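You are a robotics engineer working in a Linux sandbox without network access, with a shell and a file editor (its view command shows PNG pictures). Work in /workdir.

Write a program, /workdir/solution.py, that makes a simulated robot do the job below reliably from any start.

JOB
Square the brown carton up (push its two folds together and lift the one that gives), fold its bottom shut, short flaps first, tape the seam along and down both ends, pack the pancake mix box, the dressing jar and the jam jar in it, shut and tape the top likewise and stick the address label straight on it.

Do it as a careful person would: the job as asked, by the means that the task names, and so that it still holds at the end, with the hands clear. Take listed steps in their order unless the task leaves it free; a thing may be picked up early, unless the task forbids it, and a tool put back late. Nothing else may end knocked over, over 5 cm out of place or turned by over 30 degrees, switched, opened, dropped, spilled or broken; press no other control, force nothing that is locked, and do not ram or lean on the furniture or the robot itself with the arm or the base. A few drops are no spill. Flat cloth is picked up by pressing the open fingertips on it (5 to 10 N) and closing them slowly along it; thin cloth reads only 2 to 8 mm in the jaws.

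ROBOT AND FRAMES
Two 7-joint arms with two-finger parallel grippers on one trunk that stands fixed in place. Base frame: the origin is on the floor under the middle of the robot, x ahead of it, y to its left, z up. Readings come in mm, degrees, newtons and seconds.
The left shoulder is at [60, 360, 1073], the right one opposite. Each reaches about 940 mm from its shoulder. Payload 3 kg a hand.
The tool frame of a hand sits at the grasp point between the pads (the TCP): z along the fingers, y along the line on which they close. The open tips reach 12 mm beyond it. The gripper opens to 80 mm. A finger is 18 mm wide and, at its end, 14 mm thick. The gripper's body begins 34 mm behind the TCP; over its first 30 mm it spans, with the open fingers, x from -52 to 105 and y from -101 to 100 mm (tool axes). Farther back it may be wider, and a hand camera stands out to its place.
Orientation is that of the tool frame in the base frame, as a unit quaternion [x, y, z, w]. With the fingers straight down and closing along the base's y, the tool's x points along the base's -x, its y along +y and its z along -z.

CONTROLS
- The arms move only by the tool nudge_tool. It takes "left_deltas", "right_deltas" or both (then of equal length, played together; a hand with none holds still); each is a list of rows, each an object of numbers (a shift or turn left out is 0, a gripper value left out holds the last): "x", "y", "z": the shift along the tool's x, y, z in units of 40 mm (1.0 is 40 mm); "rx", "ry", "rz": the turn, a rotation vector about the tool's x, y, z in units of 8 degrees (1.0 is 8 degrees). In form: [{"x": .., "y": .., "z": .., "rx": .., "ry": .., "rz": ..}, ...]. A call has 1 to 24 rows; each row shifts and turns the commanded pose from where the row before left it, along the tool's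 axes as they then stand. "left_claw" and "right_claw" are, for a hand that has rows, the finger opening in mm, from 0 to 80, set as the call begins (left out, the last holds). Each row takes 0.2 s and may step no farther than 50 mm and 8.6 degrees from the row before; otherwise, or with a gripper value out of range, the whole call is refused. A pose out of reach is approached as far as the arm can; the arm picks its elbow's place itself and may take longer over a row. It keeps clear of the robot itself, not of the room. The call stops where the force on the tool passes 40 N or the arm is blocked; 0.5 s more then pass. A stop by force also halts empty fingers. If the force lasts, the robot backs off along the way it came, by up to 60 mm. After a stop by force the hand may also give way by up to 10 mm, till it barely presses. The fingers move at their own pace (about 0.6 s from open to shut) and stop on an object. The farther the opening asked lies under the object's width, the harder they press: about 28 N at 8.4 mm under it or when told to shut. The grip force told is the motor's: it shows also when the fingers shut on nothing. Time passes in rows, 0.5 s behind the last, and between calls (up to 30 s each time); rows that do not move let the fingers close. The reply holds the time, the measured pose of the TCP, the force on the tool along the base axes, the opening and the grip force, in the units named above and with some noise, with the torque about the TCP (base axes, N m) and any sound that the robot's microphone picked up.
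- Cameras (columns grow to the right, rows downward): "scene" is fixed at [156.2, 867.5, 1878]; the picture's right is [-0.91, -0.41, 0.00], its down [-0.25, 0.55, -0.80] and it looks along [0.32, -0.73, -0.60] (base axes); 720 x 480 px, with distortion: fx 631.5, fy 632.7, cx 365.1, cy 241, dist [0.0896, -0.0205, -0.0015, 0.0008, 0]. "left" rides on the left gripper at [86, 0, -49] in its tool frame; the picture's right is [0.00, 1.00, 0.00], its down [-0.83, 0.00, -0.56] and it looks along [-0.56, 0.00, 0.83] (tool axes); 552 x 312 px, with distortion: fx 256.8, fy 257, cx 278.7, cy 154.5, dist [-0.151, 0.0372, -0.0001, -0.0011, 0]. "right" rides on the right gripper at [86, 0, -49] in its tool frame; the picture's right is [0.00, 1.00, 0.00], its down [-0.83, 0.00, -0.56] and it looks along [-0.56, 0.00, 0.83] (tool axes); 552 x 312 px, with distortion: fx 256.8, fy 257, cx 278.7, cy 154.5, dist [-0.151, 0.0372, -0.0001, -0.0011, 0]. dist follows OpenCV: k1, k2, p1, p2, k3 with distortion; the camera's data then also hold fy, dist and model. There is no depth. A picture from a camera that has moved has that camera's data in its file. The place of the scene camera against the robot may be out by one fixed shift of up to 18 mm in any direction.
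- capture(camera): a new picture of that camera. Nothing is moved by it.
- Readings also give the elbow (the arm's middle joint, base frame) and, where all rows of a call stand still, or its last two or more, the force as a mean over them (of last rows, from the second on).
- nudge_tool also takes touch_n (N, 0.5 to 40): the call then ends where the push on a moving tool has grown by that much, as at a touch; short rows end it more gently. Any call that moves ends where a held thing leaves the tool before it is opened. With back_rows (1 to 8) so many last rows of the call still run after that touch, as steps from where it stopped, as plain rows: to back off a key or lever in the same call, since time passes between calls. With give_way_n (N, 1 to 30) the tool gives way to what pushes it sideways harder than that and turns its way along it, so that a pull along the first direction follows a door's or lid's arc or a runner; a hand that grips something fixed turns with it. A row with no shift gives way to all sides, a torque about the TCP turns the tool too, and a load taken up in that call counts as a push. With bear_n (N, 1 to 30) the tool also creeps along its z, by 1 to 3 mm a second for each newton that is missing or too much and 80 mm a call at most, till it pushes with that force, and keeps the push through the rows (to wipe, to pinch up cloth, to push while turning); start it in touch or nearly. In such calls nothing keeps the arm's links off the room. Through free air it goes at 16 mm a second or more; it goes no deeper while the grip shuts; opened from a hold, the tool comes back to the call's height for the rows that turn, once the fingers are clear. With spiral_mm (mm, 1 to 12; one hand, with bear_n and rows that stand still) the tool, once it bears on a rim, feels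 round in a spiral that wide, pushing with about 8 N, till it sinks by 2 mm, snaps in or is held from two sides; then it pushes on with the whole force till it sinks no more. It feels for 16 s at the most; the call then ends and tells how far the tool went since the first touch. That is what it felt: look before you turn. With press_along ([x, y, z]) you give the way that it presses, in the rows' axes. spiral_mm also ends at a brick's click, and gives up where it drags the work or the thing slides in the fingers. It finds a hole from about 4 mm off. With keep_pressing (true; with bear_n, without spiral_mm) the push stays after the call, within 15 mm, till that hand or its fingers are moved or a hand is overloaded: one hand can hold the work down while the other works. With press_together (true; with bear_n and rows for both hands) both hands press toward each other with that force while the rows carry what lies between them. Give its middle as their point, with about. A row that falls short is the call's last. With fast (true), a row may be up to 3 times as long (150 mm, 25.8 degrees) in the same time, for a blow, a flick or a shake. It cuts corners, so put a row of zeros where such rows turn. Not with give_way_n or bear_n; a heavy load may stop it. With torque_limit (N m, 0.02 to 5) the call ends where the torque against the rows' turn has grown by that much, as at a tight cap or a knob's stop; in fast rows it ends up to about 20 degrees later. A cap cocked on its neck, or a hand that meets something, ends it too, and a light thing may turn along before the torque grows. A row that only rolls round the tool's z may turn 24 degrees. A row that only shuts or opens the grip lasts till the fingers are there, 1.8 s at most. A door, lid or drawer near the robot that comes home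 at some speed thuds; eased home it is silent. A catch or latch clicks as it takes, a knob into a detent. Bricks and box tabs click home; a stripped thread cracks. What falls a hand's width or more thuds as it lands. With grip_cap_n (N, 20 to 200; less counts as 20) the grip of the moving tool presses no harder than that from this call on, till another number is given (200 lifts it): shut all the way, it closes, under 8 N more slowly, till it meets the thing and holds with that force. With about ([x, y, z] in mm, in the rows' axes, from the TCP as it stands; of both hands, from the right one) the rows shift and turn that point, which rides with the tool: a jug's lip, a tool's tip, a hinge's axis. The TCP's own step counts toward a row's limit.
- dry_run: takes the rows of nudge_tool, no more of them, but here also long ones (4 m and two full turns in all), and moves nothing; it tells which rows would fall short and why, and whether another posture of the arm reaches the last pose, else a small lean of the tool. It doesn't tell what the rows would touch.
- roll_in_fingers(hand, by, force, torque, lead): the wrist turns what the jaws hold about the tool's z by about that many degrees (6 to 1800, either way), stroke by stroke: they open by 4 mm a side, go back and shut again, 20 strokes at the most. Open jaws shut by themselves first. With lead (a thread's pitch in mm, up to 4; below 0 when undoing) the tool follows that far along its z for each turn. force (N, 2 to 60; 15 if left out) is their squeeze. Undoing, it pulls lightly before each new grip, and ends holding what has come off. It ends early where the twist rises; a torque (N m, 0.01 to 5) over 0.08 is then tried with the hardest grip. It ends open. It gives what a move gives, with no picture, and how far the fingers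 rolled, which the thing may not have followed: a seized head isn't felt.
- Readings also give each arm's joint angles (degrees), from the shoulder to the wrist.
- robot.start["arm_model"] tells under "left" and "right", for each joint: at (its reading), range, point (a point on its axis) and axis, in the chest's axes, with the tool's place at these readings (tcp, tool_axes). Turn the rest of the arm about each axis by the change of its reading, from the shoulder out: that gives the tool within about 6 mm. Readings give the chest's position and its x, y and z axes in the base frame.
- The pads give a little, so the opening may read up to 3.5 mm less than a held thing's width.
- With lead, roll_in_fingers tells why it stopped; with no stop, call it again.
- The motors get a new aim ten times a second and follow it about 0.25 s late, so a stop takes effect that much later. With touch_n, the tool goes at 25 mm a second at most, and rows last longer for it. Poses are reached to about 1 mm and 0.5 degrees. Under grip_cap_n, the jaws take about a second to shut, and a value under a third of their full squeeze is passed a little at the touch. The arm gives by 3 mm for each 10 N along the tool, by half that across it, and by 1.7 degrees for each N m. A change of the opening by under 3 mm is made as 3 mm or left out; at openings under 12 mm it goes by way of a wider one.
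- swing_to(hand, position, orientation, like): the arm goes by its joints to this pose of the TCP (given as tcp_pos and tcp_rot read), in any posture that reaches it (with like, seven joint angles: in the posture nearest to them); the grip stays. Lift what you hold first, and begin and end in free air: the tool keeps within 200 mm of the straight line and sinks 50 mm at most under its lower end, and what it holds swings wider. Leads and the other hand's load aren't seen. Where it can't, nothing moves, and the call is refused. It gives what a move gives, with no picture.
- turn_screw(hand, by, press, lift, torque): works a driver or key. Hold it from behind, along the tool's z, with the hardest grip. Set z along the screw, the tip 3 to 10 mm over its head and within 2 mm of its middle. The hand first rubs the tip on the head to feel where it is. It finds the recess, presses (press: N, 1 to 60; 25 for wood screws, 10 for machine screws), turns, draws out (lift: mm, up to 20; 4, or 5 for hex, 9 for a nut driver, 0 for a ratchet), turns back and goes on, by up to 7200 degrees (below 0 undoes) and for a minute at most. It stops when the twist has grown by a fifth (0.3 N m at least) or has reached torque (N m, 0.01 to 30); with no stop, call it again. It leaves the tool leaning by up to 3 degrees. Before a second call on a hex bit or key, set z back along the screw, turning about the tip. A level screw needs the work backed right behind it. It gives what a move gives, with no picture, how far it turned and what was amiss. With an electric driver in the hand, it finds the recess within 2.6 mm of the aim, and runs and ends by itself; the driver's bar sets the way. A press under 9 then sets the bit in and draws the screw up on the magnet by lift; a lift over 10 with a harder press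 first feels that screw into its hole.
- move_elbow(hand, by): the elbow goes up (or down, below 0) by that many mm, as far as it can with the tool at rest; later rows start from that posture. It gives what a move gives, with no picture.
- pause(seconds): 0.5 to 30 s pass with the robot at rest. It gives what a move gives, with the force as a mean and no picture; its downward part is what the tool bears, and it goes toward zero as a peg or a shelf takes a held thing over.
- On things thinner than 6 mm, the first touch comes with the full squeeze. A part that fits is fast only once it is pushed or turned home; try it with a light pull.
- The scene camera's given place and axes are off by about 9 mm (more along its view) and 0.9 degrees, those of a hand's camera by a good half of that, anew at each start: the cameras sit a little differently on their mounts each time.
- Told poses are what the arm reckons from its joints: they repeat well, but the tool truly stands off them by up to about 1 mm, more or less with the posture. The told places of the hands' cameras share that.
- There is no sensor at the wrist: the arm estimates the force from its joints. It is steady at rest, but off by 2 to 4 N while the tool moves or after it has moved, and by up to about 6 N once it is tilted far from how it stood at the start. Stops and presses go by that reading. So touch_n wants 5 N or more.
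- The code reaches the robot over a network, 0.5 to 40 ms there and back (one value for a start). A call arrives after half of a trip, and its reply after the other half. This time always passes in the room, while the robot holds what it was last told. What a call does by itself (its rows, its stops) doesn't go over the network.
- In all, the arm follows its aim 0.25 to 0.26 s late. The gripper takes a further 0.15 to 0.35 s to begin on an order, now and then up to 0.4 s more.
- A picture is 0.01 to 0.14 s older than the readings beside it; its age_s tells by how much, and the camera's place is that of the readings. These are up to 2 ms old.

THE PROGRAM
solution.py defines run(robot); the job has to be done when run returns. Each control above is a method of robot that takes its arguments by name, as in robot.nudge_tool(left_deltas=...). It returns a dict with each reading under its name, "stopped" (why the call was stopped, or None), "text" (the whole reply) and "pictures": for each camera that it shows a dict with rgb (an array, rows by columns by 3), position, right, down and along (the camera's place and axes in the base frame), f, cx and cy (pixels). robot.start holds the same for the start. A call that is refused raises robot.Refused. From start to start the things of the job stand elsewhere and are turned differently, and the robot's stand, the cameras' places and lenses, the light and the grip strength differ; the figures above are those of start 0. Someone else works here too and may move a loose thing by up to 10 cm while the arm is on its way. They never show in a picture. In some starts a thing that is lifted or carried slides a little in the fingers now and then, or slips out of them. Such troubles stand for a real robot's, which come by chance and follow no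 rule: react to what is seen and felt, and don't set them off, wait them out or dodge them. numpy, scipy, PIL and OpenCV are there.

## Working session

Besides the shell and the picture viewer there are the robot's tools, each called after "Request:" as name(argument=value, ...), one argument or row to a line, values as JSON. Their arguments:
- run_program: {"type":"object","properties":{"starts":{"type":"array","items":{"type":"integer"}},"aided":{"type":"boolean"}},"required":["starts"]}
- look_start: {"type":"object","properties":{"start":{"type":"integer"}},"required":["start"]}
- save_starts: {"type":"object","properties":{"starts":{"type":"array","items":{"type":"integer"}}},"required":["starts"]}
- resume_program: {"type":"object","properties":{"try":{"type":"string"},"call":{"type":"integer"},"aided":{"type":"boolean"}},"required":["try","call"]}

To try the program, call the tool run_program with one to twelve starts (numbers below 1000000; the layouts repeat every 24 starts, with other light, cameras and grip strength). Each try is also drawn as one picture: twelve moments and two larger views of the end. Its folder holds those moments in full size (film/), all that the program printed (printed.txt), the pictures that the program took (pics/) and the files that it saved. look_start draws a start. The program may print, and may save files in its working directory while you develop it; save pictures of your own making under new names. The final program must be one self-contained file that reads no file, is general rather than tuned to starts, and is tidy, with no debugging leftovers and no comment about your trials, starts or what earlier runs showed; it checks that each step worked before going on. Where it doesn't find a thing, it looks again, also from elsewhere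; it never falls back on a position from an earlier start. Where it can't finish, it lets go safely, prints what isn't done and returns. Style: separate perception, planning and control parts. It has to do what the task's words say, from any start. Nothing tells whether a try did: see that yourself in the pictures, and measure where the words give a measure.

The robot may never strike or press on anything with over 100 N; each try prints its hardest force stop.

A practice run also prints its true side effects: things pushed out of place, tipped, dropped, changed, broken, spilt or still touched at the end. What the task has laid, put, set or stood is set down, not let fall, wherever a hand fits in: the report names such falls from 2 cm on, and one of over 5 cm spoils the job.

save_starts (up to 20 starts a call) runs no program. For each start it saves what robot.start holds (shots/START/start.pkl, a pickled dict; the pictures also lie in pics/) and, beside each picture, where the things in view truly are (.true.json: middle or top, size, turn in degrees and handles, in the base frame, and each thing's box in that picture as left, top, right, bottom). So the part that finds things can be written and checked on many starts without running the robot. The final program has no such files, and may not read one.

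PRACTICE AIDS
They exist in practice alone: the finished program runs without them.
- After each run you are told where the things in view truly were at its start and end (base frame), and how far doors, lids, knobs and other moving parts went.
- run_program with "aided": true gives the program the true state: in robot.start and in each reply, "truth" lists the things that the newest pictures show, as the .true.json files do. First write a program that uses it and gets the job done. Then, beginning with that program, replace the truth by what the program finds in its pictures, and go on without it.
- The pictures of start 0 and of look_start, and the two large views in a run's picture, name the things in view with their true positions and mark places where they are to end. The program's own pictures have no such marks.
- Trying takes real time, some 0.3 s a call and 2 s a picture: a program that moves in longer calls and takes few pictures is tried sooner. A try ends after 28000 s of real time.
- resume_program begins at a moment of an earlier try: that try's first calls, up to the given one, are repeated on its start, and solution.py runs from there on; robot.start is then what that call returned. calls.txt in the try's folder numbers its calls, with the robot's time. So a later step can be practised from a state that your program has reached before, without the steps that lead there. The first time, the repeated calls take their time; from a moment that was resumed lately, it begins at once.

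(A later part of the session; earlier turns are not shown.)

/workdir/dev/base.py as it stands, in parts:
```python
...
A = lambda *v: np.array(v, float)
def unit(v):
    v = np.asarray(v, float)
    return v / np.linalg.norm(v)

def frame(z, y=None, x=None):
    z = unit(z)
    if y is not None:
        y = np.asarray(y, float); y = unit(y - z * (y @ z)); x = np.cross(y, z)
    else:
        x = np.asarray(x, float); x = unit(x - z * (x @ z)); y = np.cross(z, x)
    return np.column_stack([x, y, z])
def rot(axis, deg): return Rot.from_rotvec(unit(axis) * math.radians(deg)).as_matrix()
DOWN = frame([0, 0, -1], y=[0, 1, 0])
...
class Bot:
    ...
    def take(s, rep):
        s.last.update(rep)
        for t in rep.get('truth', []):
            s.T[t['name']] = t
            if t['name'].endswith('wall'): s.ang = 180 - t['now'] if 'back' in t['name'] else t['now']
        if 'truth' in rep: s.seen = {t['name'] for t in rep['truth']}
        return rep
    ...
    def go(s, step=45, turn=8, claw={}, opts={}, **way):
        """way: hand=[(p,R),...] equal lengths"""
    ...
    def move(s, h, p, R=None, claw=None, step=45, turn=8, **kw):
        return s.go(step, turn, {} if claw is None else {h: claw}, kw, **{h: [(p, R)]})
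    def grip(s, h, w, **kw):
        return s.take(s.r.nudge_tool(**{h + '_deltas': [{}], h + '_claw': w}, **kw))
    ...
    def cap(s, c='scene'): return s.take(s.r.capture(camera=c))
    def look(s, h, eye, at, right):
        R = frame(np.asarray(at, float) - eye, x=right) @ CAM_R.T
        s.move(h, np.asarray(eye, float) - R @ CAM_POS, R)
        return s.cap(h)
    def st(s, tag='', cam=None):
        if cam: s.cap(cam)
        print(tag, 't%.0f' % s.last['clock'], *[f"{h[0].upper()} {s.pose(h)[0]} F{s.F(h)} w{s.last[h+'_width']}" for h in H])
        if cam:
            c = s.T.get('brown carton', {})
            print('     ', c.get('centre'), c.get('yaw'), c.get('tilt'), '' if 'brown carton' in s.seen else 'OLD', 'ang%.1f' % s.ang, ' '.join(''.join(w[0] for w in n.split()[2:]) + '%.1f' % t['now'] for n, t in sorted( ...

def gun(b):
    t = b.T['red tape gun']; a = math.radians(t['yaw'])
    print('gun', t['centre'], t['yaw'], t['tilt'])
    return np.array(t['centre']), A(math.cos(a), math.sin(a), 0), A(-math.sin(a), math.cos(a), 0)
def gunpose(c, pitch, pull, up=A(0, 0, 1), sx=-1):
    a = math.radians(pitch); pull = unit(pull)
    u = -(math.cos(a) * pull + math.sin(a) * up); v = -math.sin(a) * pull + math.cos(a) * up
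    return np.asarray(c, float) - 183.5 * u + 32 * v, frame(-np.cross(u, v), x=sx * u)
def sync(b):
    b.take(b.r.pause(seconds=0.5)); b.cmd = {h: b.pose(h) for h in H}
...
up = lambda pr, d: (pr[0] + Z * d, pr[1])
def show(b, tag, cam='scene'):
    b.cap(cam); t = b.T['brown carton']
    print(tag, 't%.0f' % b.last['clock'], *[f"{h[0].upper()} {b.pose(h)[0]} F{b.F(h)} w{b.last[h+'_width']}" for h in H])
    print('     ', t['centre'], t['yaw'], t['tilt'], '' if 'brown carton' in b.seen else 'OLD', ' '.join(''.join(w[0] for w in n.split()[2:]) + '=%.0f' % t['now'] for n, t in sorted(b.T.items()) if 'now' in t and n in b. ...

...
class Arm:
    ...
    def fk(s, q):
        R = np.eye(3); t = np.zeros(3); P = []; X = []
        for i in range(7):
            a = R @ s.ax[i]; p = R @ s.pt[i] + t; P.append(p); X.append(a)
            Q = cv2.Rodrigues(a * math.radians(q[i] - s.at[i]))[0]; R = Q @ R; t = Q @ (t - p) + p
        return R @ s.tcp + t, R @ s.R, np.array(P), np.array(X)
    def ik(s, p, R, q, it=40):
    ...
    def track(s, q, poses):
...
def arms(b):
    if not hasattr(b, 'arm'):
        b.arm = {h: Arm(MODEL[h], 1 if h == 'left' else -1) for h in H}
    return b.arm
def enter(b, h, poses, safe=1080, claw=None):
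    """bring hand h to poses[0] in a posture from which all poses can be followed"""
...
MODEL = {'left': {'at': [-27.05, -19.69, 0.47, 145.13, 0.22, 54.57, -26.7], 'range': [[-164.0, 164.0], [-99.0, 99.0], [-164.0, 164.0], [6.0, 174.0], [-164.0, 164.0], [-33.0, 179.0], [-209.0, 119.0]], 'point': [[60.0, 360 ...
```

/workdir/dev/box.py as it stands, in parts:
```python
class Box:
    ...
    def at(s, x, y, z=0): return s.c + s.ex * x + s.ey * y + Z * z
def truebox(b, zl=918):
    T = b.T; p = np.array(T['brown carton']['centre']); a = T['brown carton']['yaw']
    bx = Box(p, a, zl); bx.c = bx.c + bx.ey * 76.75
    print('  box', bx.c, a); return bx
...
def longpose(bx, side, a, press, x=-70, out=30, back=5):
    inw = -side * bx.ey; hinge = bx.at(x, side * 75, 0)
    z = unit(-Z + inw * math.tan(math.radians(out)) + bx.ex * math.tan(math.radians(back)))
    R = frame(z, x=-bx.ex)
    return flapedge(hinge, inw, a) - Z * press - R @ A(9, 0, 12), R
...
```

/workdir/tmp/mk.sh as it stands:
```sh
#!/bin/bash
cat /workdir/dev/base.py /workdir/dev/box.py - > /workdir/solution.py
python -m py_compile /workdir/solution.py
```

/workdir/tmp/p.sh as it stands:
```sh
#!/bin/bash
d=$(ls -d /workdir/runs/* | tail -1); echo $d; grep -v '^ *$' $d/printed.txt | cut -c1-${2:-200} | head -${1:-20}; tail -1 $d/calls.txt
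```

View /workdir/tmp/m.png

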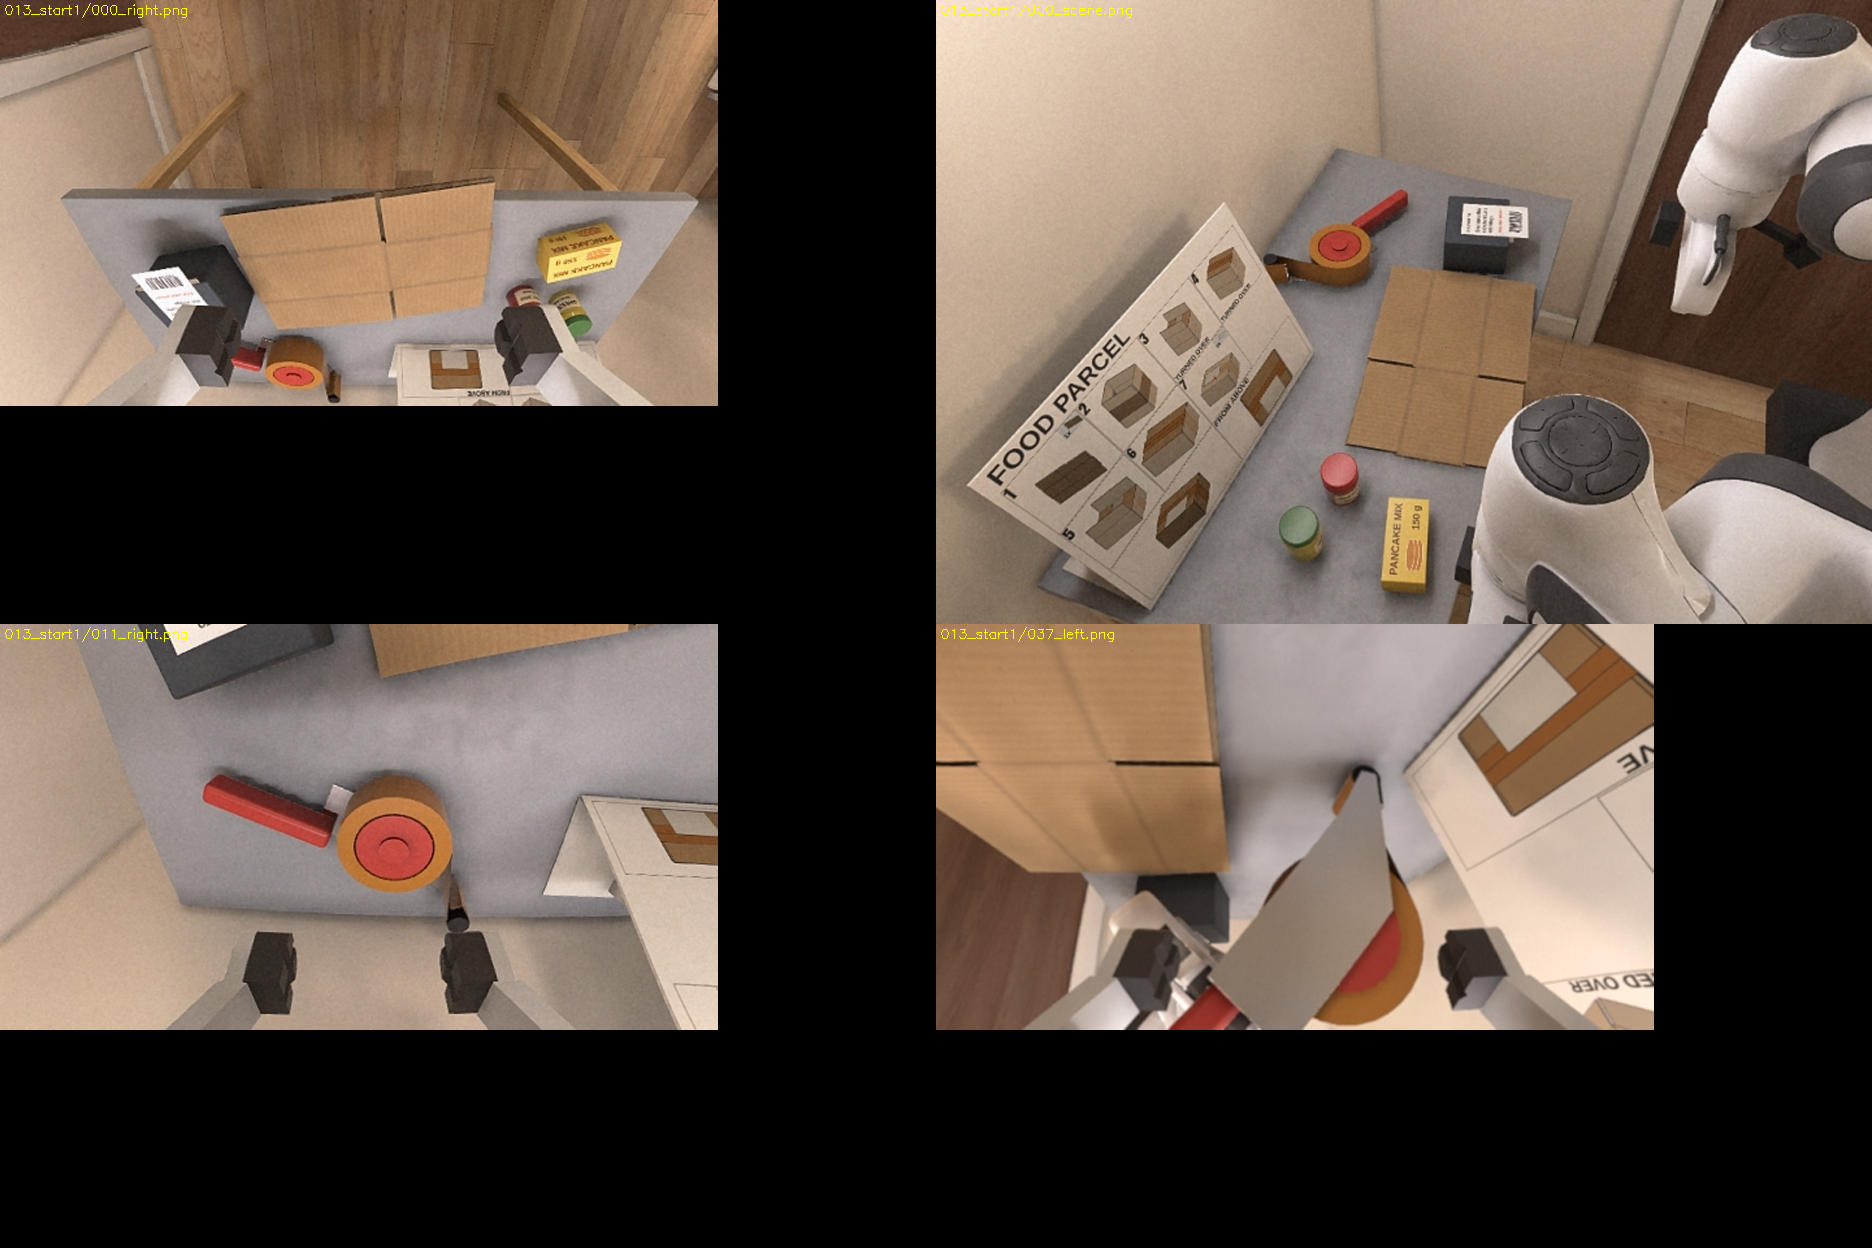

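```bash
cd /workdir
tmp/mk.sh <<'EOF'
def run(robot):
    b = Bot(robot); sync(b); b.cap()
    bx = truebox(b)
    P = lambda a, pr: longpose(bx, 1, a, pr, x=-85, out=35, back=35)
    b.go(step=8, left=[P(x, 0) for x in (80, 70, 60, 50, 40)] + [up(P(40, 0), 40)])
    b.move('left', [520, 0, 1100]); show(b, 'left off')
    bx = truebox(b)
    P = lambda a, pr: longpose(bx, -1, a, pr, x=0, out=30, back=5)
    first = P(0, 0)
    enter(b, 'right', [up(first, 40), first, P(45, 0), P(90, 0)], claw=0)
    b.move('right', *up(first, 4), step=10); b.move('right', *up(first, -7), step=2); show(b, 'press')
    pr = lambda x: np.interp(x, [0, 20, 45, 90], [7, 8, 5, 3])
    for a in (30, 60, 90):
        b.go(step=5, right=[P(x, pr(x)) for x in range(a - 25, a + 1, 5)]); show(b, 'fold %d' % a)
    b.go(step=8, right=[P(x, 0) for x in (80, 70, 60, 50, 40)] + [up(P(40, 0), 60)]); show(b, 'rest')
    b.move('right', [650, -480, 1100], DOWN, claw=44)
    b.look('right', A(720, -520, 1050), [890, -560, 760], [0, 1, 0])
    g, u, v = gun(b)
    hub = g + 37.5 * u + 12.5 * v; hub[2] = 793
    d = unit((hub - [60, -360, 0]) * [1, 1, 0]); side = A(-d[1], d[0], 0)
    R = frame(d * math.sin(0.5) - A(0, 0, math.cos(0.5)), y=side)
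    tip = R @ [9, 0, 12]
    b.move('right', hub - tip + [0, 0, 30], R)
    b.move('right', hub - tip + [0, 0, 4], R, step=10)
    b.move('right', hub - tip + [0, 0, -7], R, step=2); b.st('press')
    b.move('right', hub - tip + [-30, 70, -6], R, step=4)
    b.move('right', hub - tip + [-105, 140, -6], R, step=4); b.st('drag')
    b.move('right', hub - tip + [-105, 140, 160], R)
    b.look('right', A(700, -540, 1080), [820, -500, 760], [0, 1, 0])
    g, u, v = gun(b)
    p = g - 42 * u - 17 * v
    R = frame([0, 0, -1], x=-u)
    enter(b, 'right', [(p + [0, 0, 120], R), (p, R)], claw=50)
    b.move('right', p, R, step=10); b.st('at')
    b.grip('right', 0); b.st('grip')
    b.move('right', p + [0, 0, 60], R, step=15); b.move('right', p + [-20, -60, 320], R, step=25); b.st('lift', 'right'); gun(b); print(b.last['right_joint angles'])
EOF
```

```text
(no output)
```

Request:
resume_program(
  try="032_start11",
  call=157,
  aided=true,
)

```text
start 11: the program ran to its end; ended at 252 s after 35 calls; force stops 0; side effects: tape gun is still touched; picture: runs/033_start11/film.png
truly, at the start (base frame, mm): brown carton middle [707.0, -255.0, 742.0], turned -90.0 degrees; pancake mix box middle [578.0, 11.0, 761.0], turned 94.0 degrees; brown carton inside top [662.0, -255.0, 818.0], turned -90.0 degrees; dressing jar middle [779.0, -50.0, 772.0], turned 37.0 degrees; jam jar middle [723.0, 80.0, 772.0], turned -146.0 degrees; address label middle [687.0, -615.0, 815.0], turned -90.0 degrees; brown carton back bottom flap middle [618.0, -405.0, 751.0], turned to 0.0 degrees (shut 90.0, open 0.0); brown carton right bottom flap middle [622.0, -435.0, 744.0], turned to -0.0 degrees (shut 90.0, open 0.0); brown carton front bottom flap middle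 [618.0, -255.0, 742.0], turned to 0.0 degrees (shut 90.0, open 0.0); brown carton left bottom flap middle [622.0, -225.0, 748.0], turned to 0.0 degrees (shut 90.0, open 0.0); brown carton back wall middle [707.0, -405.0, 751.0], turned to 178.0 degrees (shut 90.0, open 0.0); brown carton right wall middle [707.0, -435.0, 744.0], turned to 2.0 degrees (shut 90.0, open 0.0); brown carton left wall middle [707.0, -225.0, 748.0], turned to 2.0 degrees (shut 90.0, open 0.0)
truly, at the end (base frame, mm): brown carton middle [620.0, -272.0, 866.0], turned 3.0 degrees; pancake mix box middle [578.0, 11.0, 761.0], turned 94.0 degrees; dressing jar middle [779.0, -50.0, 772.0], turned 37.0 degrees; jam jar middle [723.0, 80.0, 772.0], turned -146.0 degrees; address label middle [687.0, -615.0, 815.0], turned -90.0 degrees; red tape gun middle [805.0, -520.0, 1015.0], turned 95.0 degrees; brown carton back bottom flap middle [615.0, -145.0, 944.0], turned to 44.6 degrees (shut 90.0, open 0.0); brown carton left bottom flap middle [548.0, -198.0, 916.0], turned to 86.4 degrees (shut 90.0, open 0.0); label feeder middle [713.0, -615.0, 777.0], turned -90.0 degrees; brown carton back wall middle [613.0, -118.0, 866.0], turned to 90.1 degrees (shut 90.0, open 0.0); brown carton front bottom flap middle [619.0, -245.0, 944.0], turned to 44.5 degrees (shut 90.0, open 0.0); brown carton left wall middle [510.0, -199.0, 866.0], turned to 89.9 degrees (shut 90.0, open 0.0); brown carton right bottom flap middle [685.0, -192.0, 916.0], turned to 86.4 degrees (shut 90.0, open 0.0); brown carton back top flap middle [613.0, -119.0, 778.0], turned to 1.5 degrees (shut 90.0, open 0.0); brown carton left top flap middle [510.0, -199.0, 782.0], turned to 0.0 degrees (shut 90.0, open 0.0); brown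 carton front top flap middle [620.0, -272.0, 778.0], turned to -1.0 degrees (shut 90.0, open 0.0)
truly, parts that move: brown carton back bottom flap turns from 90 (shut) to 0 (open) degrees: 0 at the start, -0.1 to 90.3 on the way, 44.6 at the end; brown carton right bottom flap turns from 90 (shut) to 0 (open) degrees: -0 at the start, -0 to 90 on the way, 86.4 at the end; brown carton front bottom flap turns from 90 (shut) to 0 (open) degrees: 0 at the start, 0 to 90.3 on the way, 44.5 at the end; brown carton left bottom flap turns from 90 (shut) to 0 (open) degrees: 0 at the start, 0 to 90 on the way, 86.4 at the end; brown carton back wall turns from 90 (shut) to 0 (open) degrees: 178 at the start, 90.1 to 178 on the way, 90.1 at the end; brown carton right wall turns from 90 (shut) to 0 (open) degrees: 2 at the start, 2 to 89.9 on the way, 89.9 at the end; brown carton left wall turns from 90 (shut) to 0 (open) degrees: 2 at the start, 2 to 89.9 on the way, 89.9 at the end; brown carton back top flap turns from 90 (shut) to 0 (open) degrees: 0.8 at the start, -0.8 to 3.7 on the way, 1.5 at the end
  box [ 646.7 -253.3  918. ] 1.0
left off t198 L [ 521.    -3.3 1095. ] F[-0.8 -0.6 -2. ] w0.0 R [ 649.4 -298.7 1063.2] F[0.1 0.5 1.6] w80.0
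      [647.0, -333.0, 866.0] 2.0 90  bbf=45 bw=91 ftf=1 lbf=85 lw=89 rbf=88 rw=89
  box [ 644.3 -256.3  918. ] 2.0
press t205 L [ 520.8   -3.  1095.2] F[-0.7 -1.7 -2. ] w0.0 R [ 655.9 -341.5 1003.8] F[-1.4 -0.9 15. ] w0.0
      [647.0, -333.0, 866.0] 2.0 90  bbf=45 bw=91 ftf=1 lbf=85 lw=89 rbf=88 rw=89
fold 30 t208 L [ 520.9   -3.1 1095.1] F[-0.7 -1.6 -2.1] w0.0 R [ 655.2 -303.   994.5] F[-0.8 -1.1 11.3] w0.0
      [647.0, -330.0, 866.0] 2.0 90  bbf=45 btf=3 bw=91 fbf=29 ftf=-1 lbf=86 lw=89 rbf=87 rw=89
fold 60 t211 L [ 521.    -3.2 1095.1] F[-0.6 -1.6 -1.9] w0.0 R [ 653.9 -274.5  967.9] F[-1.5 -0.8  6.6] w0.0
      [647.0, -330.0, 866.0] 1.0 90  bbf=45 btf=2 bw=90 fbf=59 ftf=-1 lbf=88 lw=90 rbf=88 rw=90
fold 90 t214 L [ 520.8   -3.1 1095.2] F[-0.9 -1.1 -1.7] w0.0 R [ 654.1 -262.6  934.7] F[-1.7 -2.2 12.3] w0.0
      [647.0, -328.0, 866.0] 1.0 90  bbf=45 btf=4 bw=90 fbf=90 ftf=-1 lbf=90 lw=90 rbf=90 rw=90
rest t218 L [ 521.1   -3.2 1095. ] F[-0.8 -1.1 -2.1] w0.0 R [ 654.1 -290.8 1049.5] F[-0.6  0.5  0.9] w0.0
      [647.0, -327.0, 866.0] 1.0 90  bbf=45 btf=2 bw=90 fbf=45 lbf=87 lw=90 rbf=87 rw=90
gun [917.0, -606.0, 769.0] 90.0 0
press t226 L [ 520.7   -3.  1095.2] F[-0.7 -2.1 -1.3] w0.0 R [ 907.4 -569.9  809.5] F[-3.2  1.1 12. ] w44.5
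drag t237 L [ 520.8   -3.1 1095.1] F[-0.7 -1.6 -2.2] w0.0 R [ 803.2 -432.4  809.5] F[ 2.7 -2.8  9.6] w44.6
gun [821.0, -476.0, 769.0] 95.0 0
at t246 L [ 521.    -3.  1095.1] F[-0.7 -2.  -3. ] w0.0 R [ 841.5 -518.1  770.7] F[ 0.1 -0.6 -0.1] w50.4
grip t248 L [ 521.1   -3.2 1095. ] F[-0.7 -2.1 -3.1] w0.0 R [ 841.4 -518.   770.4] F[ 0.  -0.9  0.4] w21.9
  miss right [  4.   14.7 -70.3] [-15.4, 63.7, 2.3, 25.7, -2.1, 90.4, -109.0]
lift t252 L [ 521.1   -3.3 1095. ] F[-0.7 -1.3 -2.2] w0.0 R [ 825.6 -561.7 1018.7] F[ 0.1 -0.2 -3.2] w21.9
      [620.0, -272.0, 866.0] 3.0 90  ang89.9 bbf44.6 btf1.5 fbf44.5 lbf86.4 rbf86.4
gun [805.0, -520.0, 1015.0] 95.0 4
[-15.4, 63.7, 2.3, 25.7, -2.1, 90.4, -109.0]
```

```bash
cd /workdir; tmp/p.sh 0; cat >> dev/box.py <<'EOF'
def seampose(bx, x, z, lam=25, az=35):
    d = rot(Z, -az) @ bx.ex
    R = frame(d * math.sin(math.radians(lam)) - Z * math.cos(math.radians(lam)), x=-d)
    return bx.at(x, 0, z) - R @ A(9, 0, 12), R
def rollpose(bx, x, z, pitch):
    p, R = gunpose(bx.at(x, 0, z), pitch, -bx.ex); return p - R[:, 2] * 2, R
EOF
tmp/mk.sh <<'EOF'
def run(robot):
    b = Bot(robot); sync(b); b.cap()
    bx = truebox(b)
    enter(b, 'left', [seampose(bx, -35, 90), seampose(bx, -35, 0)], claw=36)
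    b.move('left', *seampose(bx, -35, 60), step=10); b.move('left', *seampose(bx, -35, 5), step=4); show(b, 'seam')
    for z in (0, -3, -6):
        b.move('left', *seampose(bx, -35, z), step=2); sync2 = b.take(robot.pause(seconds=0.5)); show(b, 'seam %d' % z)
    bx = truebox(b); G = lambda *a: rollpose(bx, *a)
    path = [G(150, 30, 100), G(140, -45, 105), G(121, -45, 105), G(121, 12, 105), G(0, 14, 100), G(-108, 14, 80), G(-121, 0, 20), G(-121, -50, 30)]
    arm = arms(b)['right']; q = np.array(b.last['right_joint angles']); print(arm.track(q, [G(200, 20, 100)] + path))
    b.move('right', [720, -480, 1080], step=25, turn=5)
    b.move('right', *G(170, 40, 100), step=25, turn=5); show(b, 'gun')
    b.move('right', *G(135, -45, 105), step=10); show(b, 'near')
    for x in (123, 120, 117, 114):
        b.move('right', *G(x, -45, 105), step=2); b.take(robot.pause(seconds=0.5)); show(b, 'wall %d' % x)
    print(sorted(b.T))
EOF
```

```text
/workdir/runs/033_start11
192 251.6 s capture
```

Request:
resume_program(
  try="033_start11",
  call=192,
  aided=true,
)

```text
start 11: the program ran to its end; ended at 298 s after 38 calls; force stops 0; side effects: food carton back bottom is still touched; food carton front bottom is still touched; tape gun is still touched; picture: runs/034_start11/film.png
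truly, at the start (base frame, mm): brown carton middle [707.0, -255.0, 742.0], turned -90.0 degrees; pancake mix box middle [578.0, 11.0, 761.0], turned 94.0 degrees; brown carton inside top [662.0, -255.0, 818.0], turned -90.0 degrees; dressing jar middle [779.0, -50.0, 772.0], turned 37.0 degrees; jam jar middle [723.0, 80.0, 772.0], turned -146.0 degrees; address label middle [687.0, -615.0, 815.0], turned -90.0 degrees; brown carton back bottom flap middle [618.0, -405.0, 751.0], turned to 0.0 degrees (shut 90.0, open 0.0); brown carton right bottom flap middle [622.0, -435.0, 744.0], turned to -0.0 degrees (shut 90.0, open 0.0); brown carton front bottom flap middle [618.0, -255.0, 742.0], turned to 0.0 degrees (shut 90.0, open 0.0); brown carton left bottom flap middle [622.0, -225.0, 748.0], turned to 0.0 degrees (shut 90.0, open 0.0); brown carton back wall middle [707.0, -405.0, 751.0], turned to 178.0 degrees (shut 90.0, open 0.0); brown carton right wall middle [707.0, -435.0, 744.0], turned to 2.0 degrees (shut 90.0, open 0.0); brown carton left wall middle [707.0, -225.0, 748.0], turned to 2.0 degrees (shut 90.0, open 0.0)
truly, at the end (base frame, mm): brown carton middle [623.0, -285.0, 866.0], turned 5.0 degrees; pancake mix box middle [578.0, 11.0, 761.0], turned 94.0 degrees; brown carton inside top [617.0, -208.0, 911.0], turned 5.0 degrees; dressing jar middle [779.0, -50.0, 772.0], turned 37.0 degrees; address label middle [687.0, -615.0, 815.0], turned -90.0 degrees; brown carton back bottom flap middle [614.0, -170.0, 917.0], turned to 90.1 degrees (shut 90.0, open 0.0); brown carton left bottom flap middle [548.0, -214.0, 913.0], turned to 89.8 degrees (shut 90.0, open 0.0); brown carton front bottom flap middle [620.0, -247.0, 917.0], turned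 to 90.1 degrees (shut 90.0, open 0.0); red tape gun middle [786.0, -212.0, 1063.0], turned -174.0 degrees; brown carton back wall middle [610.0, -132.0, 866.0], turned to 90.2 degrees (shut 90.0, open 0.0); brown carton left wall middle [510.0, -217.0, 866.0], turned to 89.8 degrees (shut 90.0, open 0.0); brown carton right bottom flap middle [685.0, -202.0, 913.0], turned to 89.8 degrees (shut 90.0, open 0.0); brown carton right wall middle [723.0, -199.0, 866.0], turned to 89.8 degrees (shut 90.0, open 0.0); brown carton left top flap middle [510.0, -217.0, 781.0], turned to 0.0 degrees (shut 90.0, open 0.0); brown carton back top flap middle [610.0, -132.0, 778.0], turned to 0.1 degrees (shut 90.0, open 0.0); brown carton front top flap middle [623.0, -283.0, 778.0], turned to 3.0 degrees (shut 90.0, open 0.0)
truly, parts that move: brown carton back bottom flap turns from 90 (shut) to 0 (open) degrees: 0 at the start, 0 to 90.3 on the way, 90.1 at the end; brown carton right bottom flap turns from 90 (shut) to 0 (open) degrees: -0 at the start, -0 to 90 on the way, 89.8 at the end; brown carton front bottom flap turns from 90 (shut) to 0 (open) degrees: 0 at the start, 0 to 90.3 on the way, 90.1 at the end; brown carton left bottom flap turns from 90 (shut) to 0 (open) degrees: 0 at the start, 0 to 90 on the way, 89.8 at the end; brown carton back wall turns from 90 (shut) to 0 (open) degrees: 178 at the start, 90.1 to 178 on the way, 90.2 at the end; brown carton right wall turns from 90 (shut) to 0 (open) degrees: 2 at the start, 2 to 89.9 on the way, 89.8 at the end; brown carton left wall turns from 90 (shut) to 0 (open) degrees: 2 at the start, 2 to 89.9 on the way, 89.8 at the end; brown carton left top flap turns from 90 (shut) to 0 (open) degrees: 0 at the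 start, 0 to 0 on the way, 0 at the end
w21.9
      [623.0, -285.0, 866.0] 5.0 90  bbf=89 bw=90 fbf=90 ftf=3 lbf=90 lw=90 rbf=90 rw=90
seam -6 t267 L [ 584.1 -198.2  934.1] F[-0.9 -0.6 11. ] w35.7 R [ 825.2 -561.6 1019.2] F[-0.4 -0.7 -2.4] w21.9
      [623.0, -285.0, 866.0] 5.0 90  bbf=90 bw=90 fbf=90 ftf=3 lbf=90 lw=90 rbf=90 rw=90
  box [ 616.3 -208.5  918. ] 5.0
(None, -1)
  miss right [-28.  -56.6  -9.2] [-51.8, 98.8, 103.0, 86.6, -35.3, 43.3, -208.7]
gun t276 L [ 584.1 -198.4  934. ] F[-0.3 -0.9 10. ] w35.8 R [ 821.  -246.8 1124. ] F[ 0.4 -1.5  0.5] w21.9
      [623.0, -285.0, 866.0] 5.0 90  bbf=90 bw=90 fbf=90 ftf=3 lbf=90 lw=90 rbf=90 rw=90
  miss right [ -8.1 -53.5  81.6] [-51.7, 98.7, 102.9, 86.7, -35.3, 43.1, -208.7]
near t277 L [ 584.1 -198.4  934. ] F[-0.6 -0.7 10.2] w35.8 R [ 821.  -245.4 1123.6] F[-0.2 -1.4  0.6] w21.9
      [623.0, -285.0, 866.0] 5.0 90  bbf=90 bw=90 fbf=90 ftf=3 lbf=90 lw=90 rbf=90 rw=90
  miss right [-16.3 -18.   66.9] [-50.5, 98.5, 102.4, 87.7, -36.9, 47.8, -208.8]
wall 123 t290 L [ 584.1 -198.4  934. ] F[-0.7 -0.5 10.3] w36.0 R [ 800.8 -210.9 1109. ] F[0.2 0.8 0.1] w21.9
      [623.0, -285.0, 866.0] 5.0 90  bbf=90 bw=90 fbf=90 ftf=3 lbf=90 lw=90 rbf=90 rw=90
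  miss right [-13.7 -16.8  66.6] [-50.3, 98.3, 102.4, 87.3, -36.8, 48.5, -208.9]
wall 120 t292 L [ 584.1 -198.4  934. ] F[-0.6 -0.6 10.2] w36.0 R [ 800.4 -209.9 1108.5] F[ 0.2  0.6 -0.6] w21.9
      [623.0, -285.0, 866.0] 5.0 90  bbf=90 bw=90 fbf=90 ftf=3 lbf=90 lw=90 rbf=90 rw=90
  miss right [-12.5 -14.1  65.8] [-50.5, 98.4, 102.2, 87.9, -36.9, 48.1, -208.7]
wall 117 t295 L [ 584.1 -198.4  934. ] F[-0.7 -0.6 10.2] w36.0 R [ 798.6 -207.5 1107.8] F[ 0.   0.1 -0.8] w21.9
      [623.0, -285.0, 866.0] 5.0 90  bbf=90 bw=90 fbf=90 ftf=3 lbf=90 lw=90 rbf=90 rw=90
  miss right [-11.2 -12.1  65.3] [-50.4, 98.1, 102.1, 87.9, -37.1, 48.5, -208.9]
wall 114 t298 L [ 584.1 -198.4  934. ] F[-0.7 -0.6 10.2] w36.0 R [ 797.  -205.7 1107.3] F[ 0.4  0.9 -1. ] w21.9
      [623.0, -285.0, 866.0] 5.0 90  bbf=90 bw=90 fbf=90 ftf=3 lbf=90 lw=90 rbf=90 rw=90
['address label', 'brown carton', 'brown carton back bottom flap', 'brown carton back top flap', 'brown carton back wall', 'brown carton front bottom flap', 'brown carton front top flap', 'brown carton inside', 'brown carton left bottom flap', 'brown carton left top flap', 'brown carton left wall', 'brown carton right bottom flap', 'brown carton right top flap', 'brown carton right wall', 'dressing jar', 'jam jar', 'label feeder', 'leaflet', 'pancake mix box', 'red tape gun']
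```

```bash
cd /workdir; cat > tmp/k1.py <<'EOF'
exec(open('dev/base.py').read()); exec(open('dev/box.py').read())
arm = Arm(MODEL['right'], -1)
def sols(p, R, n=40):
    rs = np.random.RandomState(1); out = []
    for k in range(n):
        q, ok = arm.ik(p, R, A(rs.uniform(-60, 60), 40, rs.uniform(-70, 70), 100, rs.uniform(-150, 150), rs.uniform(0, 140), rs.uniform(-190, 100)), 80)
        if ok and not any(np.abs(q - f).max() < 30 for f in out): out.append(q)
    return out
for c, yaw in [((616, -208), 5), ((650, -250), 0), ((650, -250), -15), ((650, -250), -30)]:
  for sx in (-1, 1):
    bx = Box(c, yaw, 918)
    def G(x, z, pitch):
        return gunpose(bx.at(x, 0, z), pitch, -bx.ex, sx=sx)
    path = [G(140, -45, 100), G(121, -45, 100), G(121, 12, 95), G(0, 14, 70), G(-108, 14, 45), G(-121, 0, 15), G(-121, -50, 15), G(-121, -50, 45)]
    print(c, yaw, sx)
    for q in sols(*path[0]):
        qs, m = arm.track(q, path[1:])
        if qs and m > 3: print('    ', q.round(), qs[-2].round(), round(m), 'elbow z', round(min(arm.fk(x)[2][3][2] for x in qs)))
EOF
python3 tmp/k1.py
```

```text
(616, -208) 5 -1
     [  6.  60. -19.  55. 101. 105.  76.] [ 14.   4. -30. 162.  69.  97. -62.] 9 elbow z 1162
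     [-33.  78.  69.  59.  24.  74.  89.] [-114.   60.   77.  168.   24.   51.  -27.] 3 elbow z 1109
     [-10.  59.  12.  55.  77.  93.  76.] [-25.   4.   8. 162.  68.  95. -61.] 9 elbow z 1164
(616, -208) 5 1
(650, -250) 0 -1
     [ -1.  70. -18.  39. 104. 102.  83.] [  9.   6. -28. 159.  73.  98. -61.] 12 elbow z 1109
     [-20.  72.  33.  40.  58.  88.  85.] [-60.   7.  40. 159.  70.  91. -59.] 13 elbow z 1107
(650, -250) 0 1
     [-31.  94.  94.  43.  -6.  79. -80.] [-120.   83.   67.  166.   -8.   45. -182.] 5 elbow z 1057
     [-28.  81.  65.  42.  26.  81. -89.] [-118.   76.   71.  166.    4.   44. -191.] 6 elbow z 1089
(650, -250) -15 -1
(650, -250) -15 1
(650, -250) -30 -1
     [  6.  41. -25.  89. 113.  86.  64.] [ 29.  -1.  -9. 169. 139.  80. -67.] 4 elbow z 1262
     [-57.  62.  66.  90.  55.  43.  68.] [-75.  32.  85. 165. 129.  58. -86.] 8 elbow z 1193
(650, -250) -30 1
```

```bash
cd /workdir; grep -n "capture" runs/034_start11/calls.txt | head -6; tmp/mk.sh <<'EOF'
def run(robot):
    b = Bot(robot); sync(b); b.cap()
    b.cmd['left'] = (b.cmd['left'][0] - Z * 4, b.cmd['left'][1])
    bx = truebox(b); G = lambda *a: rollpose(bx, *a)
    p, R = b.cmd['right']
    b.go(step=25, turn=6, right=[([700, -540, 1050], R), ([700, -540, 1050], rot(Z, 90) @ R), ([740, -480, 1080], rot(Z, 175) @ R)]); print(b.last['right_joint angles'])
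    b.move('right', *G(165, 0, 95), step=25, turn=5); show(b, 'gun'); print(b.last['right_joint angles'], b.last['right_elbow'])
    b.move('right', *G(135, -45, 100), step=10); show(b, 'near')
    for x in (123, 120, 117, 114):
        b.move('right', *G(x, -45, 100), step=2); b.take(robot.pause(seconds=0.5)); show(b, 'wall %d' % x)
EOF
```

```text
7:7 15.7 s capture
11:11 24.7 s capture
13:13 26.5 s capture
15:15 29.1 s capture
17:17 31.3 s capture
31:31 43.5 s capture
```

```bash
cd /workdir; sed -n '193,215p' runs/034_start11/calls.txt | tr '\n' ';'
```

```text
193 252.6 s pause;194 252.7 s capture;195 255.4 s nudge_tool;196 257.3 s nudge_tool;197 260.6 s nudge_tool;198 260.6 s capture;199 261.8 s nudge_tool;200 262.8 s pause;201 262.9 s capture;202 263.8 s nudge_tool;203 264.8 s pause;204 264.9 s capture;205 265.8 s nudge_tool;206 266.9 s pause;207 266.9 s capture;208 269.0 s nudge_tool;209 274.6 s nudge_tool;210 276.1 s nudge_tool;211 276.2 s capture;212 276.9 s nudge_tool;213 276.9 s capture;214 282.3 s nudge_tool;215 287.6 s nudge_tool;
```

Request:
resume_program(
  try="034_start11",
  call=207,
  aided=true,
)

```text
start 11: the program ran to its end; ended at 334 s after 35 calls; force stops 0; side effects: food carton back bottom is still touched; food carton front bottom is still touched; tape gun is still touched; picture: runs/035_start11/film.png
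truly, at the start (base frame, mm): brown carton middle [707.0, -255.0, 742.0], turned -90.0 degrees; pancake mix box middle [578.0, 11.0, 761.0], turned 94.0 degrees; brown carton inside top [662.0, -255.0, 818.0], turned -90.0 degrees; dressing jar middle [779.0, -50.0, 772.0], turned 37.0 degrees; jam jar middle [723.0, 80.0, 772.0], turned -146.0 degrees; address label middle [687.0, -615.0, 815.0], turned -90.0 degrees; brown carton back bottom flap middle [618.0, -405.0, 751.0], turned to 0.0 degrees (shut 90.0, open 0.0); brown carton right bottom flap middle [622.0, -435.0, 744.0], turned to -0.0 degrees (shut 90.0, open 0.0); brown carton front bottom flap middle [618.0, -255.0, 742.0], turned to 0.0 degrees (shut 90.0, open 0.0); brown carton left bottom flap middle [622.0, -225.0, 748.0], turned to 0.0 degrees (shut 90.0, open 0.0); brown carton back wall middle [707.0, -405.0, 751.0], turned to 178.0 degrees (shut 90.0, open 0.0); brown carton right wall middle [707.0, -435.0, 744.0], turned to 2.0 degrees (shut 90.0, open 0.0); brown carton left wall middle [707.0, -225.0, 748.0], turned to 2.0 degrees (shut 90.0, open 0.0)
truly, at the end (base frame, mm): brown carton middle [623.0, -285.0, 866.0], turned 5.0 degrees; pancake mix box middle [578.0, 11.0, 761.0], turned 94.0 degrees; dressing jar middle [779.0, -50.0, 772.0], turned 37.0 degrees; jam jar middle [723.0, 80.0, 772.0], turned -146.0 degrees; address label middle [687.0, -615.0, 815.0], turned -90.0 degrees; brown carton left bottom flap middle [548.0, -214.0, 913.0], turned to 90.0 degrees (shut 90.0, open 0.0); brown carton back bottom flap middle [614.0, -170.0, 917.0], turned to 90.3 degrees (shut 90.0, open 0.0); brown carton front bottom flap middle [620.0, -247.0, 917.0], turned to 90.3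 degrees (shut 90.0, open 0.0); red tape gun middle [758.0, -231.0, 1025.0], turned -139.0 degrees; brown carton back wall middle [610.0, -132.0, 866.0], turned to 90.3 degrees (shut 90.0, open 0.0); brown carton left wall middle [510.0, -217.0, 866.0], turned to 89.7 degrees (shut 90.0, open 0.0); brown carton right bottom flap middle [685.0, -202.0, 913.0], turned to 90.0 degrees (shut 90.0, open 0.0); brown carton left top flap middle [510.0, -217.0, 781.0], turned to 0.0 degrees (shut 90.0, open 0.0); brown carton back top flap middle [610.0, -132.0, 778.0], turned to 0.2 degrees (shut 90.0, open 0.0); brown carton front top flap middle [623.0, -283.0, 778.0], turned to 2.8 degrees (shut 90.0, open 0.0); leaflet middle [971.0, -120.0, 885.0], turned -90.0 degrees
truly, parts that move: brown carton back bottom flap turns from 90 (shut) to 0 (open) degrees: 0 at the start, 0 to 90.3 on the way, 90.3 at the end; brown carton right bottom flap turns from 90 (shut) to 0 (open) degrees: -0 at the start, -0 to 90 on the way, 90 at the end; brown carton front bottom flap turns from 90 (shut) to 0 (open) degrees: 0 at the start, 0 to 90.3 on the way, 90.3 at the end; brown carton left bottom flap turns from 90 (shut) to 0 (open) degrees: 0 at the start, 0 to 90 on the way, 90 at the end; brown carton back wall turns from 90 (shut) to 0 (open) degrees: 178 at the start, 90.1 to 178 on the way, 90.3 at the end; brown carton right wall turns from 90 (shut) to 0 (open) degrees: 2 at the start, 2 to 2 on the way, 2 at the end; brown carton left wall turns from 90 (shut) to 0 (open) degrees: 2 at the start, 2 to 89.9 on the way, 89.7 at the end; brown carton back top flap turns from 90 (shut) to 0 (open) degrees: 1.5 at the start, -0.2 to 1.5 on the way, 0.2 at the end
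  box [ 616.3 -208.5  918. ] 5.0
  miss right [-18.5 -26.4 -15.4] [-60.4, 85.6, 111.6, 80.9, -88.2, 112.4, -208.4]
[-60.4, 85.6, 111.6, 80.9, -88.2, 112.4, -208.4]
  miss right [-102.9 -302.4  -32.2] [-59.7, 88.2, 113.9, 80.6, -87.7, 111.7, -209.0]
gun t278 L [ 584.1 -198.6  933.8] F[ 0.2 -1.  10.6] w35.8 R [ 725.6 -494.4 1065.8] F[ 0.1  0.9 -2.4] w21.9
      [623.0, -285.0, 866.0] 5.0 90  bbf=90 bw=90 fbf=90 ftf=3 lbf=90 lw=90 rbf=90
[-59.7, 88.2, 113.9, 80.6, -87.7, 111.7, -209.0] [284.1, -594.0, 1116.0]
  miss right [ -87.3 -301.2   14.5] [-59.8, 88.7, 113.9, 80.6, -87.3, 111.0, -208.5]
near t280 L [ 584.1 -198.6  933.8] F[ 0.1 -1.2 10.6] w35.8 R [ 726.8 -494.4 1062.7] F[ 1.1 -0.1 -2.3] w21.9
      [623.0, -285.0, 866.0] 5.0 90  bbf=90 bw=90 fbf=90 ftf=3 lbf=90 lw=90 rbf=90
  miss right [ -61.  -240.   -11.9] [-60.9, 98.9, 114.7, 83.4, -76.1, 97.9, -208.9]
wall 123 t294 L [ 584.1 -198.5  933.8] F[ 0.  -0.7 10.6] w36.0 R [ 741.3 -434.3 1036.3] F[-0.1 -0.1 -2. ] w21.9
      [623.0, -285.0, 866.0] 5.0 90  bbf=90 bw=90 fbf=90 ftf=3 lbf=90 lw=90 rbf=90
  miss right [ -41.6 -151.7  -28.4] [-63.2, 98.8, 103.0, 90.4, -59.2, 72.9, -208.8]
wall 120 t310 L [ 584.1 -198.5  933.8] F[-0.2 -0.5 10.5] w36.0 R [ 757.6 -346.4 1019.8] F[ 1.5 -0.2  0.5] w21.9
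      [623.0, -285.0, 866.0] 5.0 90  bbf=90 bw=90 fbf=90 ftf=3 lbf=90 lw=90 rbf=90
  miss right [-25.8 -37.7   0. ] [-57.0, 99.1, 99.2, 94.4, -49.7, 53.3, -208.8]
wall 117 t328 L [ 584.1 -197.6  933.6] F[-1.2  1.6 10.8] w36.2 R [ 770.5 -232.5 1048.3] F[ 0.6 -3.8  0.6] w21.9
      [623.0, -284.0, 866.0] 5.0 90  bbf=90 btf=1 bw=90 fbf=90 ftf=2 lbf=90 lw=90 rbf=90
  miss right [-26.6 -11.1  14.8] [-56.1, 99.1, 98.7, 96.9, -47.8, 47.6, -208.3]
wall 114 t334 L [ 584.2 -198.5  933.5] F[-1.4 -1.1  9.9] w36.2 R [ 766.6 -206.4 1063. ] F[ 0.4  0.  -1.1] w21.9
      [623.0, -285.0, 866.0] 5.0 90  bbf=90 bw=90 fbf=90 ftf=3 lbf=90 lw=90 rbf=90
```

```bash
cd /workdir; cat >> dev/box.py <<'EOF'
def split(R):
    """swing (rotation vector from straight down) and twist about the tool's z"""
    z = R[:, 2]; ax = np.cross(-Z, z); n = np.linalg.norm(ax)
    sw = ax / n * math.atan2(n, -z[2]) if n > 1e-9 else np.zeros(3)
    T = DOWN.T @ cv2.Rodrigues(-sw)[0] @ R
    return sw, math.degrees(math.atan2(T[1, 0], T[0, 0]))
def join(sw, tw): return cv2.Rodrigues(np.asarray(sw, float))[0] @ DOWN @ rot(Z, tw)
def travel(b, h, poses, via=(), claw=None, step=45, turn=8):
    arm = arms(b)[h]; q = np.array(b.last[h + '_joint angles']); p0, R0 = b.cmd[h]; p1, R1 = poses[0]
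    (s0, t0), (s1, t1) = split(R0), split(R1); best = None
    pts = [p0] + [np.asarray(v, float) for v in via] + [np.asarray(p1, float)]
    for k in (0, -1, 1):
        dt = (t1 - t0 + 180) % 360 - 180 + 360 * k
        if abs(dt) > 335: continue
        path = []
        for i in range(1, len(pts)):
            turning = i == min(2, len(pts) - 1); n = max(1, math.ceil(abs(dt) / 30), 4) if turning else 1
            for j in range(1, n + 1):
                f = j / n if turning else float(i > 2)
                path.append((pts[i - 1] + (pts[i] - pts[i - 1]) * j / n, join(s0 + (s1 - s0) * f, t0 + dt * f)))
        qs, m = arm.track(q, path + list(poses[1:]))
        if qs is not None and (best is None or min(m, 20) - abs(dt) / 100 > best[0]): best = min(m, 20) - abs(dt) / 100, path, dt, m, qs[-1]
    if best is None: raise RuntimeError('no way')
    print('  travel', h, round(best[2]), round(best[3]))
    return b.go(step, turn, {} if claw is None else {h: claw}, **{h: best[1]})
EOF
tmp/mk.sh <<'EOF'
def run(robot):
    b = Bot(robot); sync(b); b.cap()
    b.cmd['left'] = (b.cmd['left'][0] - Z * 4, b.cmd['left'][1])
    bx = truebox(b); G = lambda *a: rollpose(bx, *a)
    travel(b, 'right', [G(165, 0, 95), G(121, -45, 100)], via=[[700, -540, 1050], [740, -420, 1100]], step=25, turn=6)
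    show(b, 'gun'); print(b.last['right_joint angles'], b.last['right_elbow'])
    b.move('right', *G(135, -45, 100), step=10); show(b, 'near')
    for x in (123, 120, 117, 114):
        b.move('right', *G(x, -45, 100), step=2); b.take(robot.pause(seconds=0.5)); show(b, 'wall %d' % x)
    for z in (-35, -20, 0):
        b.move('right', *G(115, z, 100), step=3); b.take(robot.pause(seconds=0.5)); show(b, 'up %d' % z)
    b.go(step=2, right=[G(108.5 + 8 * math.cos(a), 1 + 8 * math.sin(a), 100) for a in np.radians([20, 40, 60, 80, 90])]); show(b, 'corner')
    for x in (90, 60, 30):
        b.move('right', *G(x, 10, 100), step=3); b.take(robot.pause(seconds=0.5)); show(b, 'top %d' % x)
    print(sorted(n for n in b.T if 'carton' not in n))
EOF
```

```text
(no output)
```

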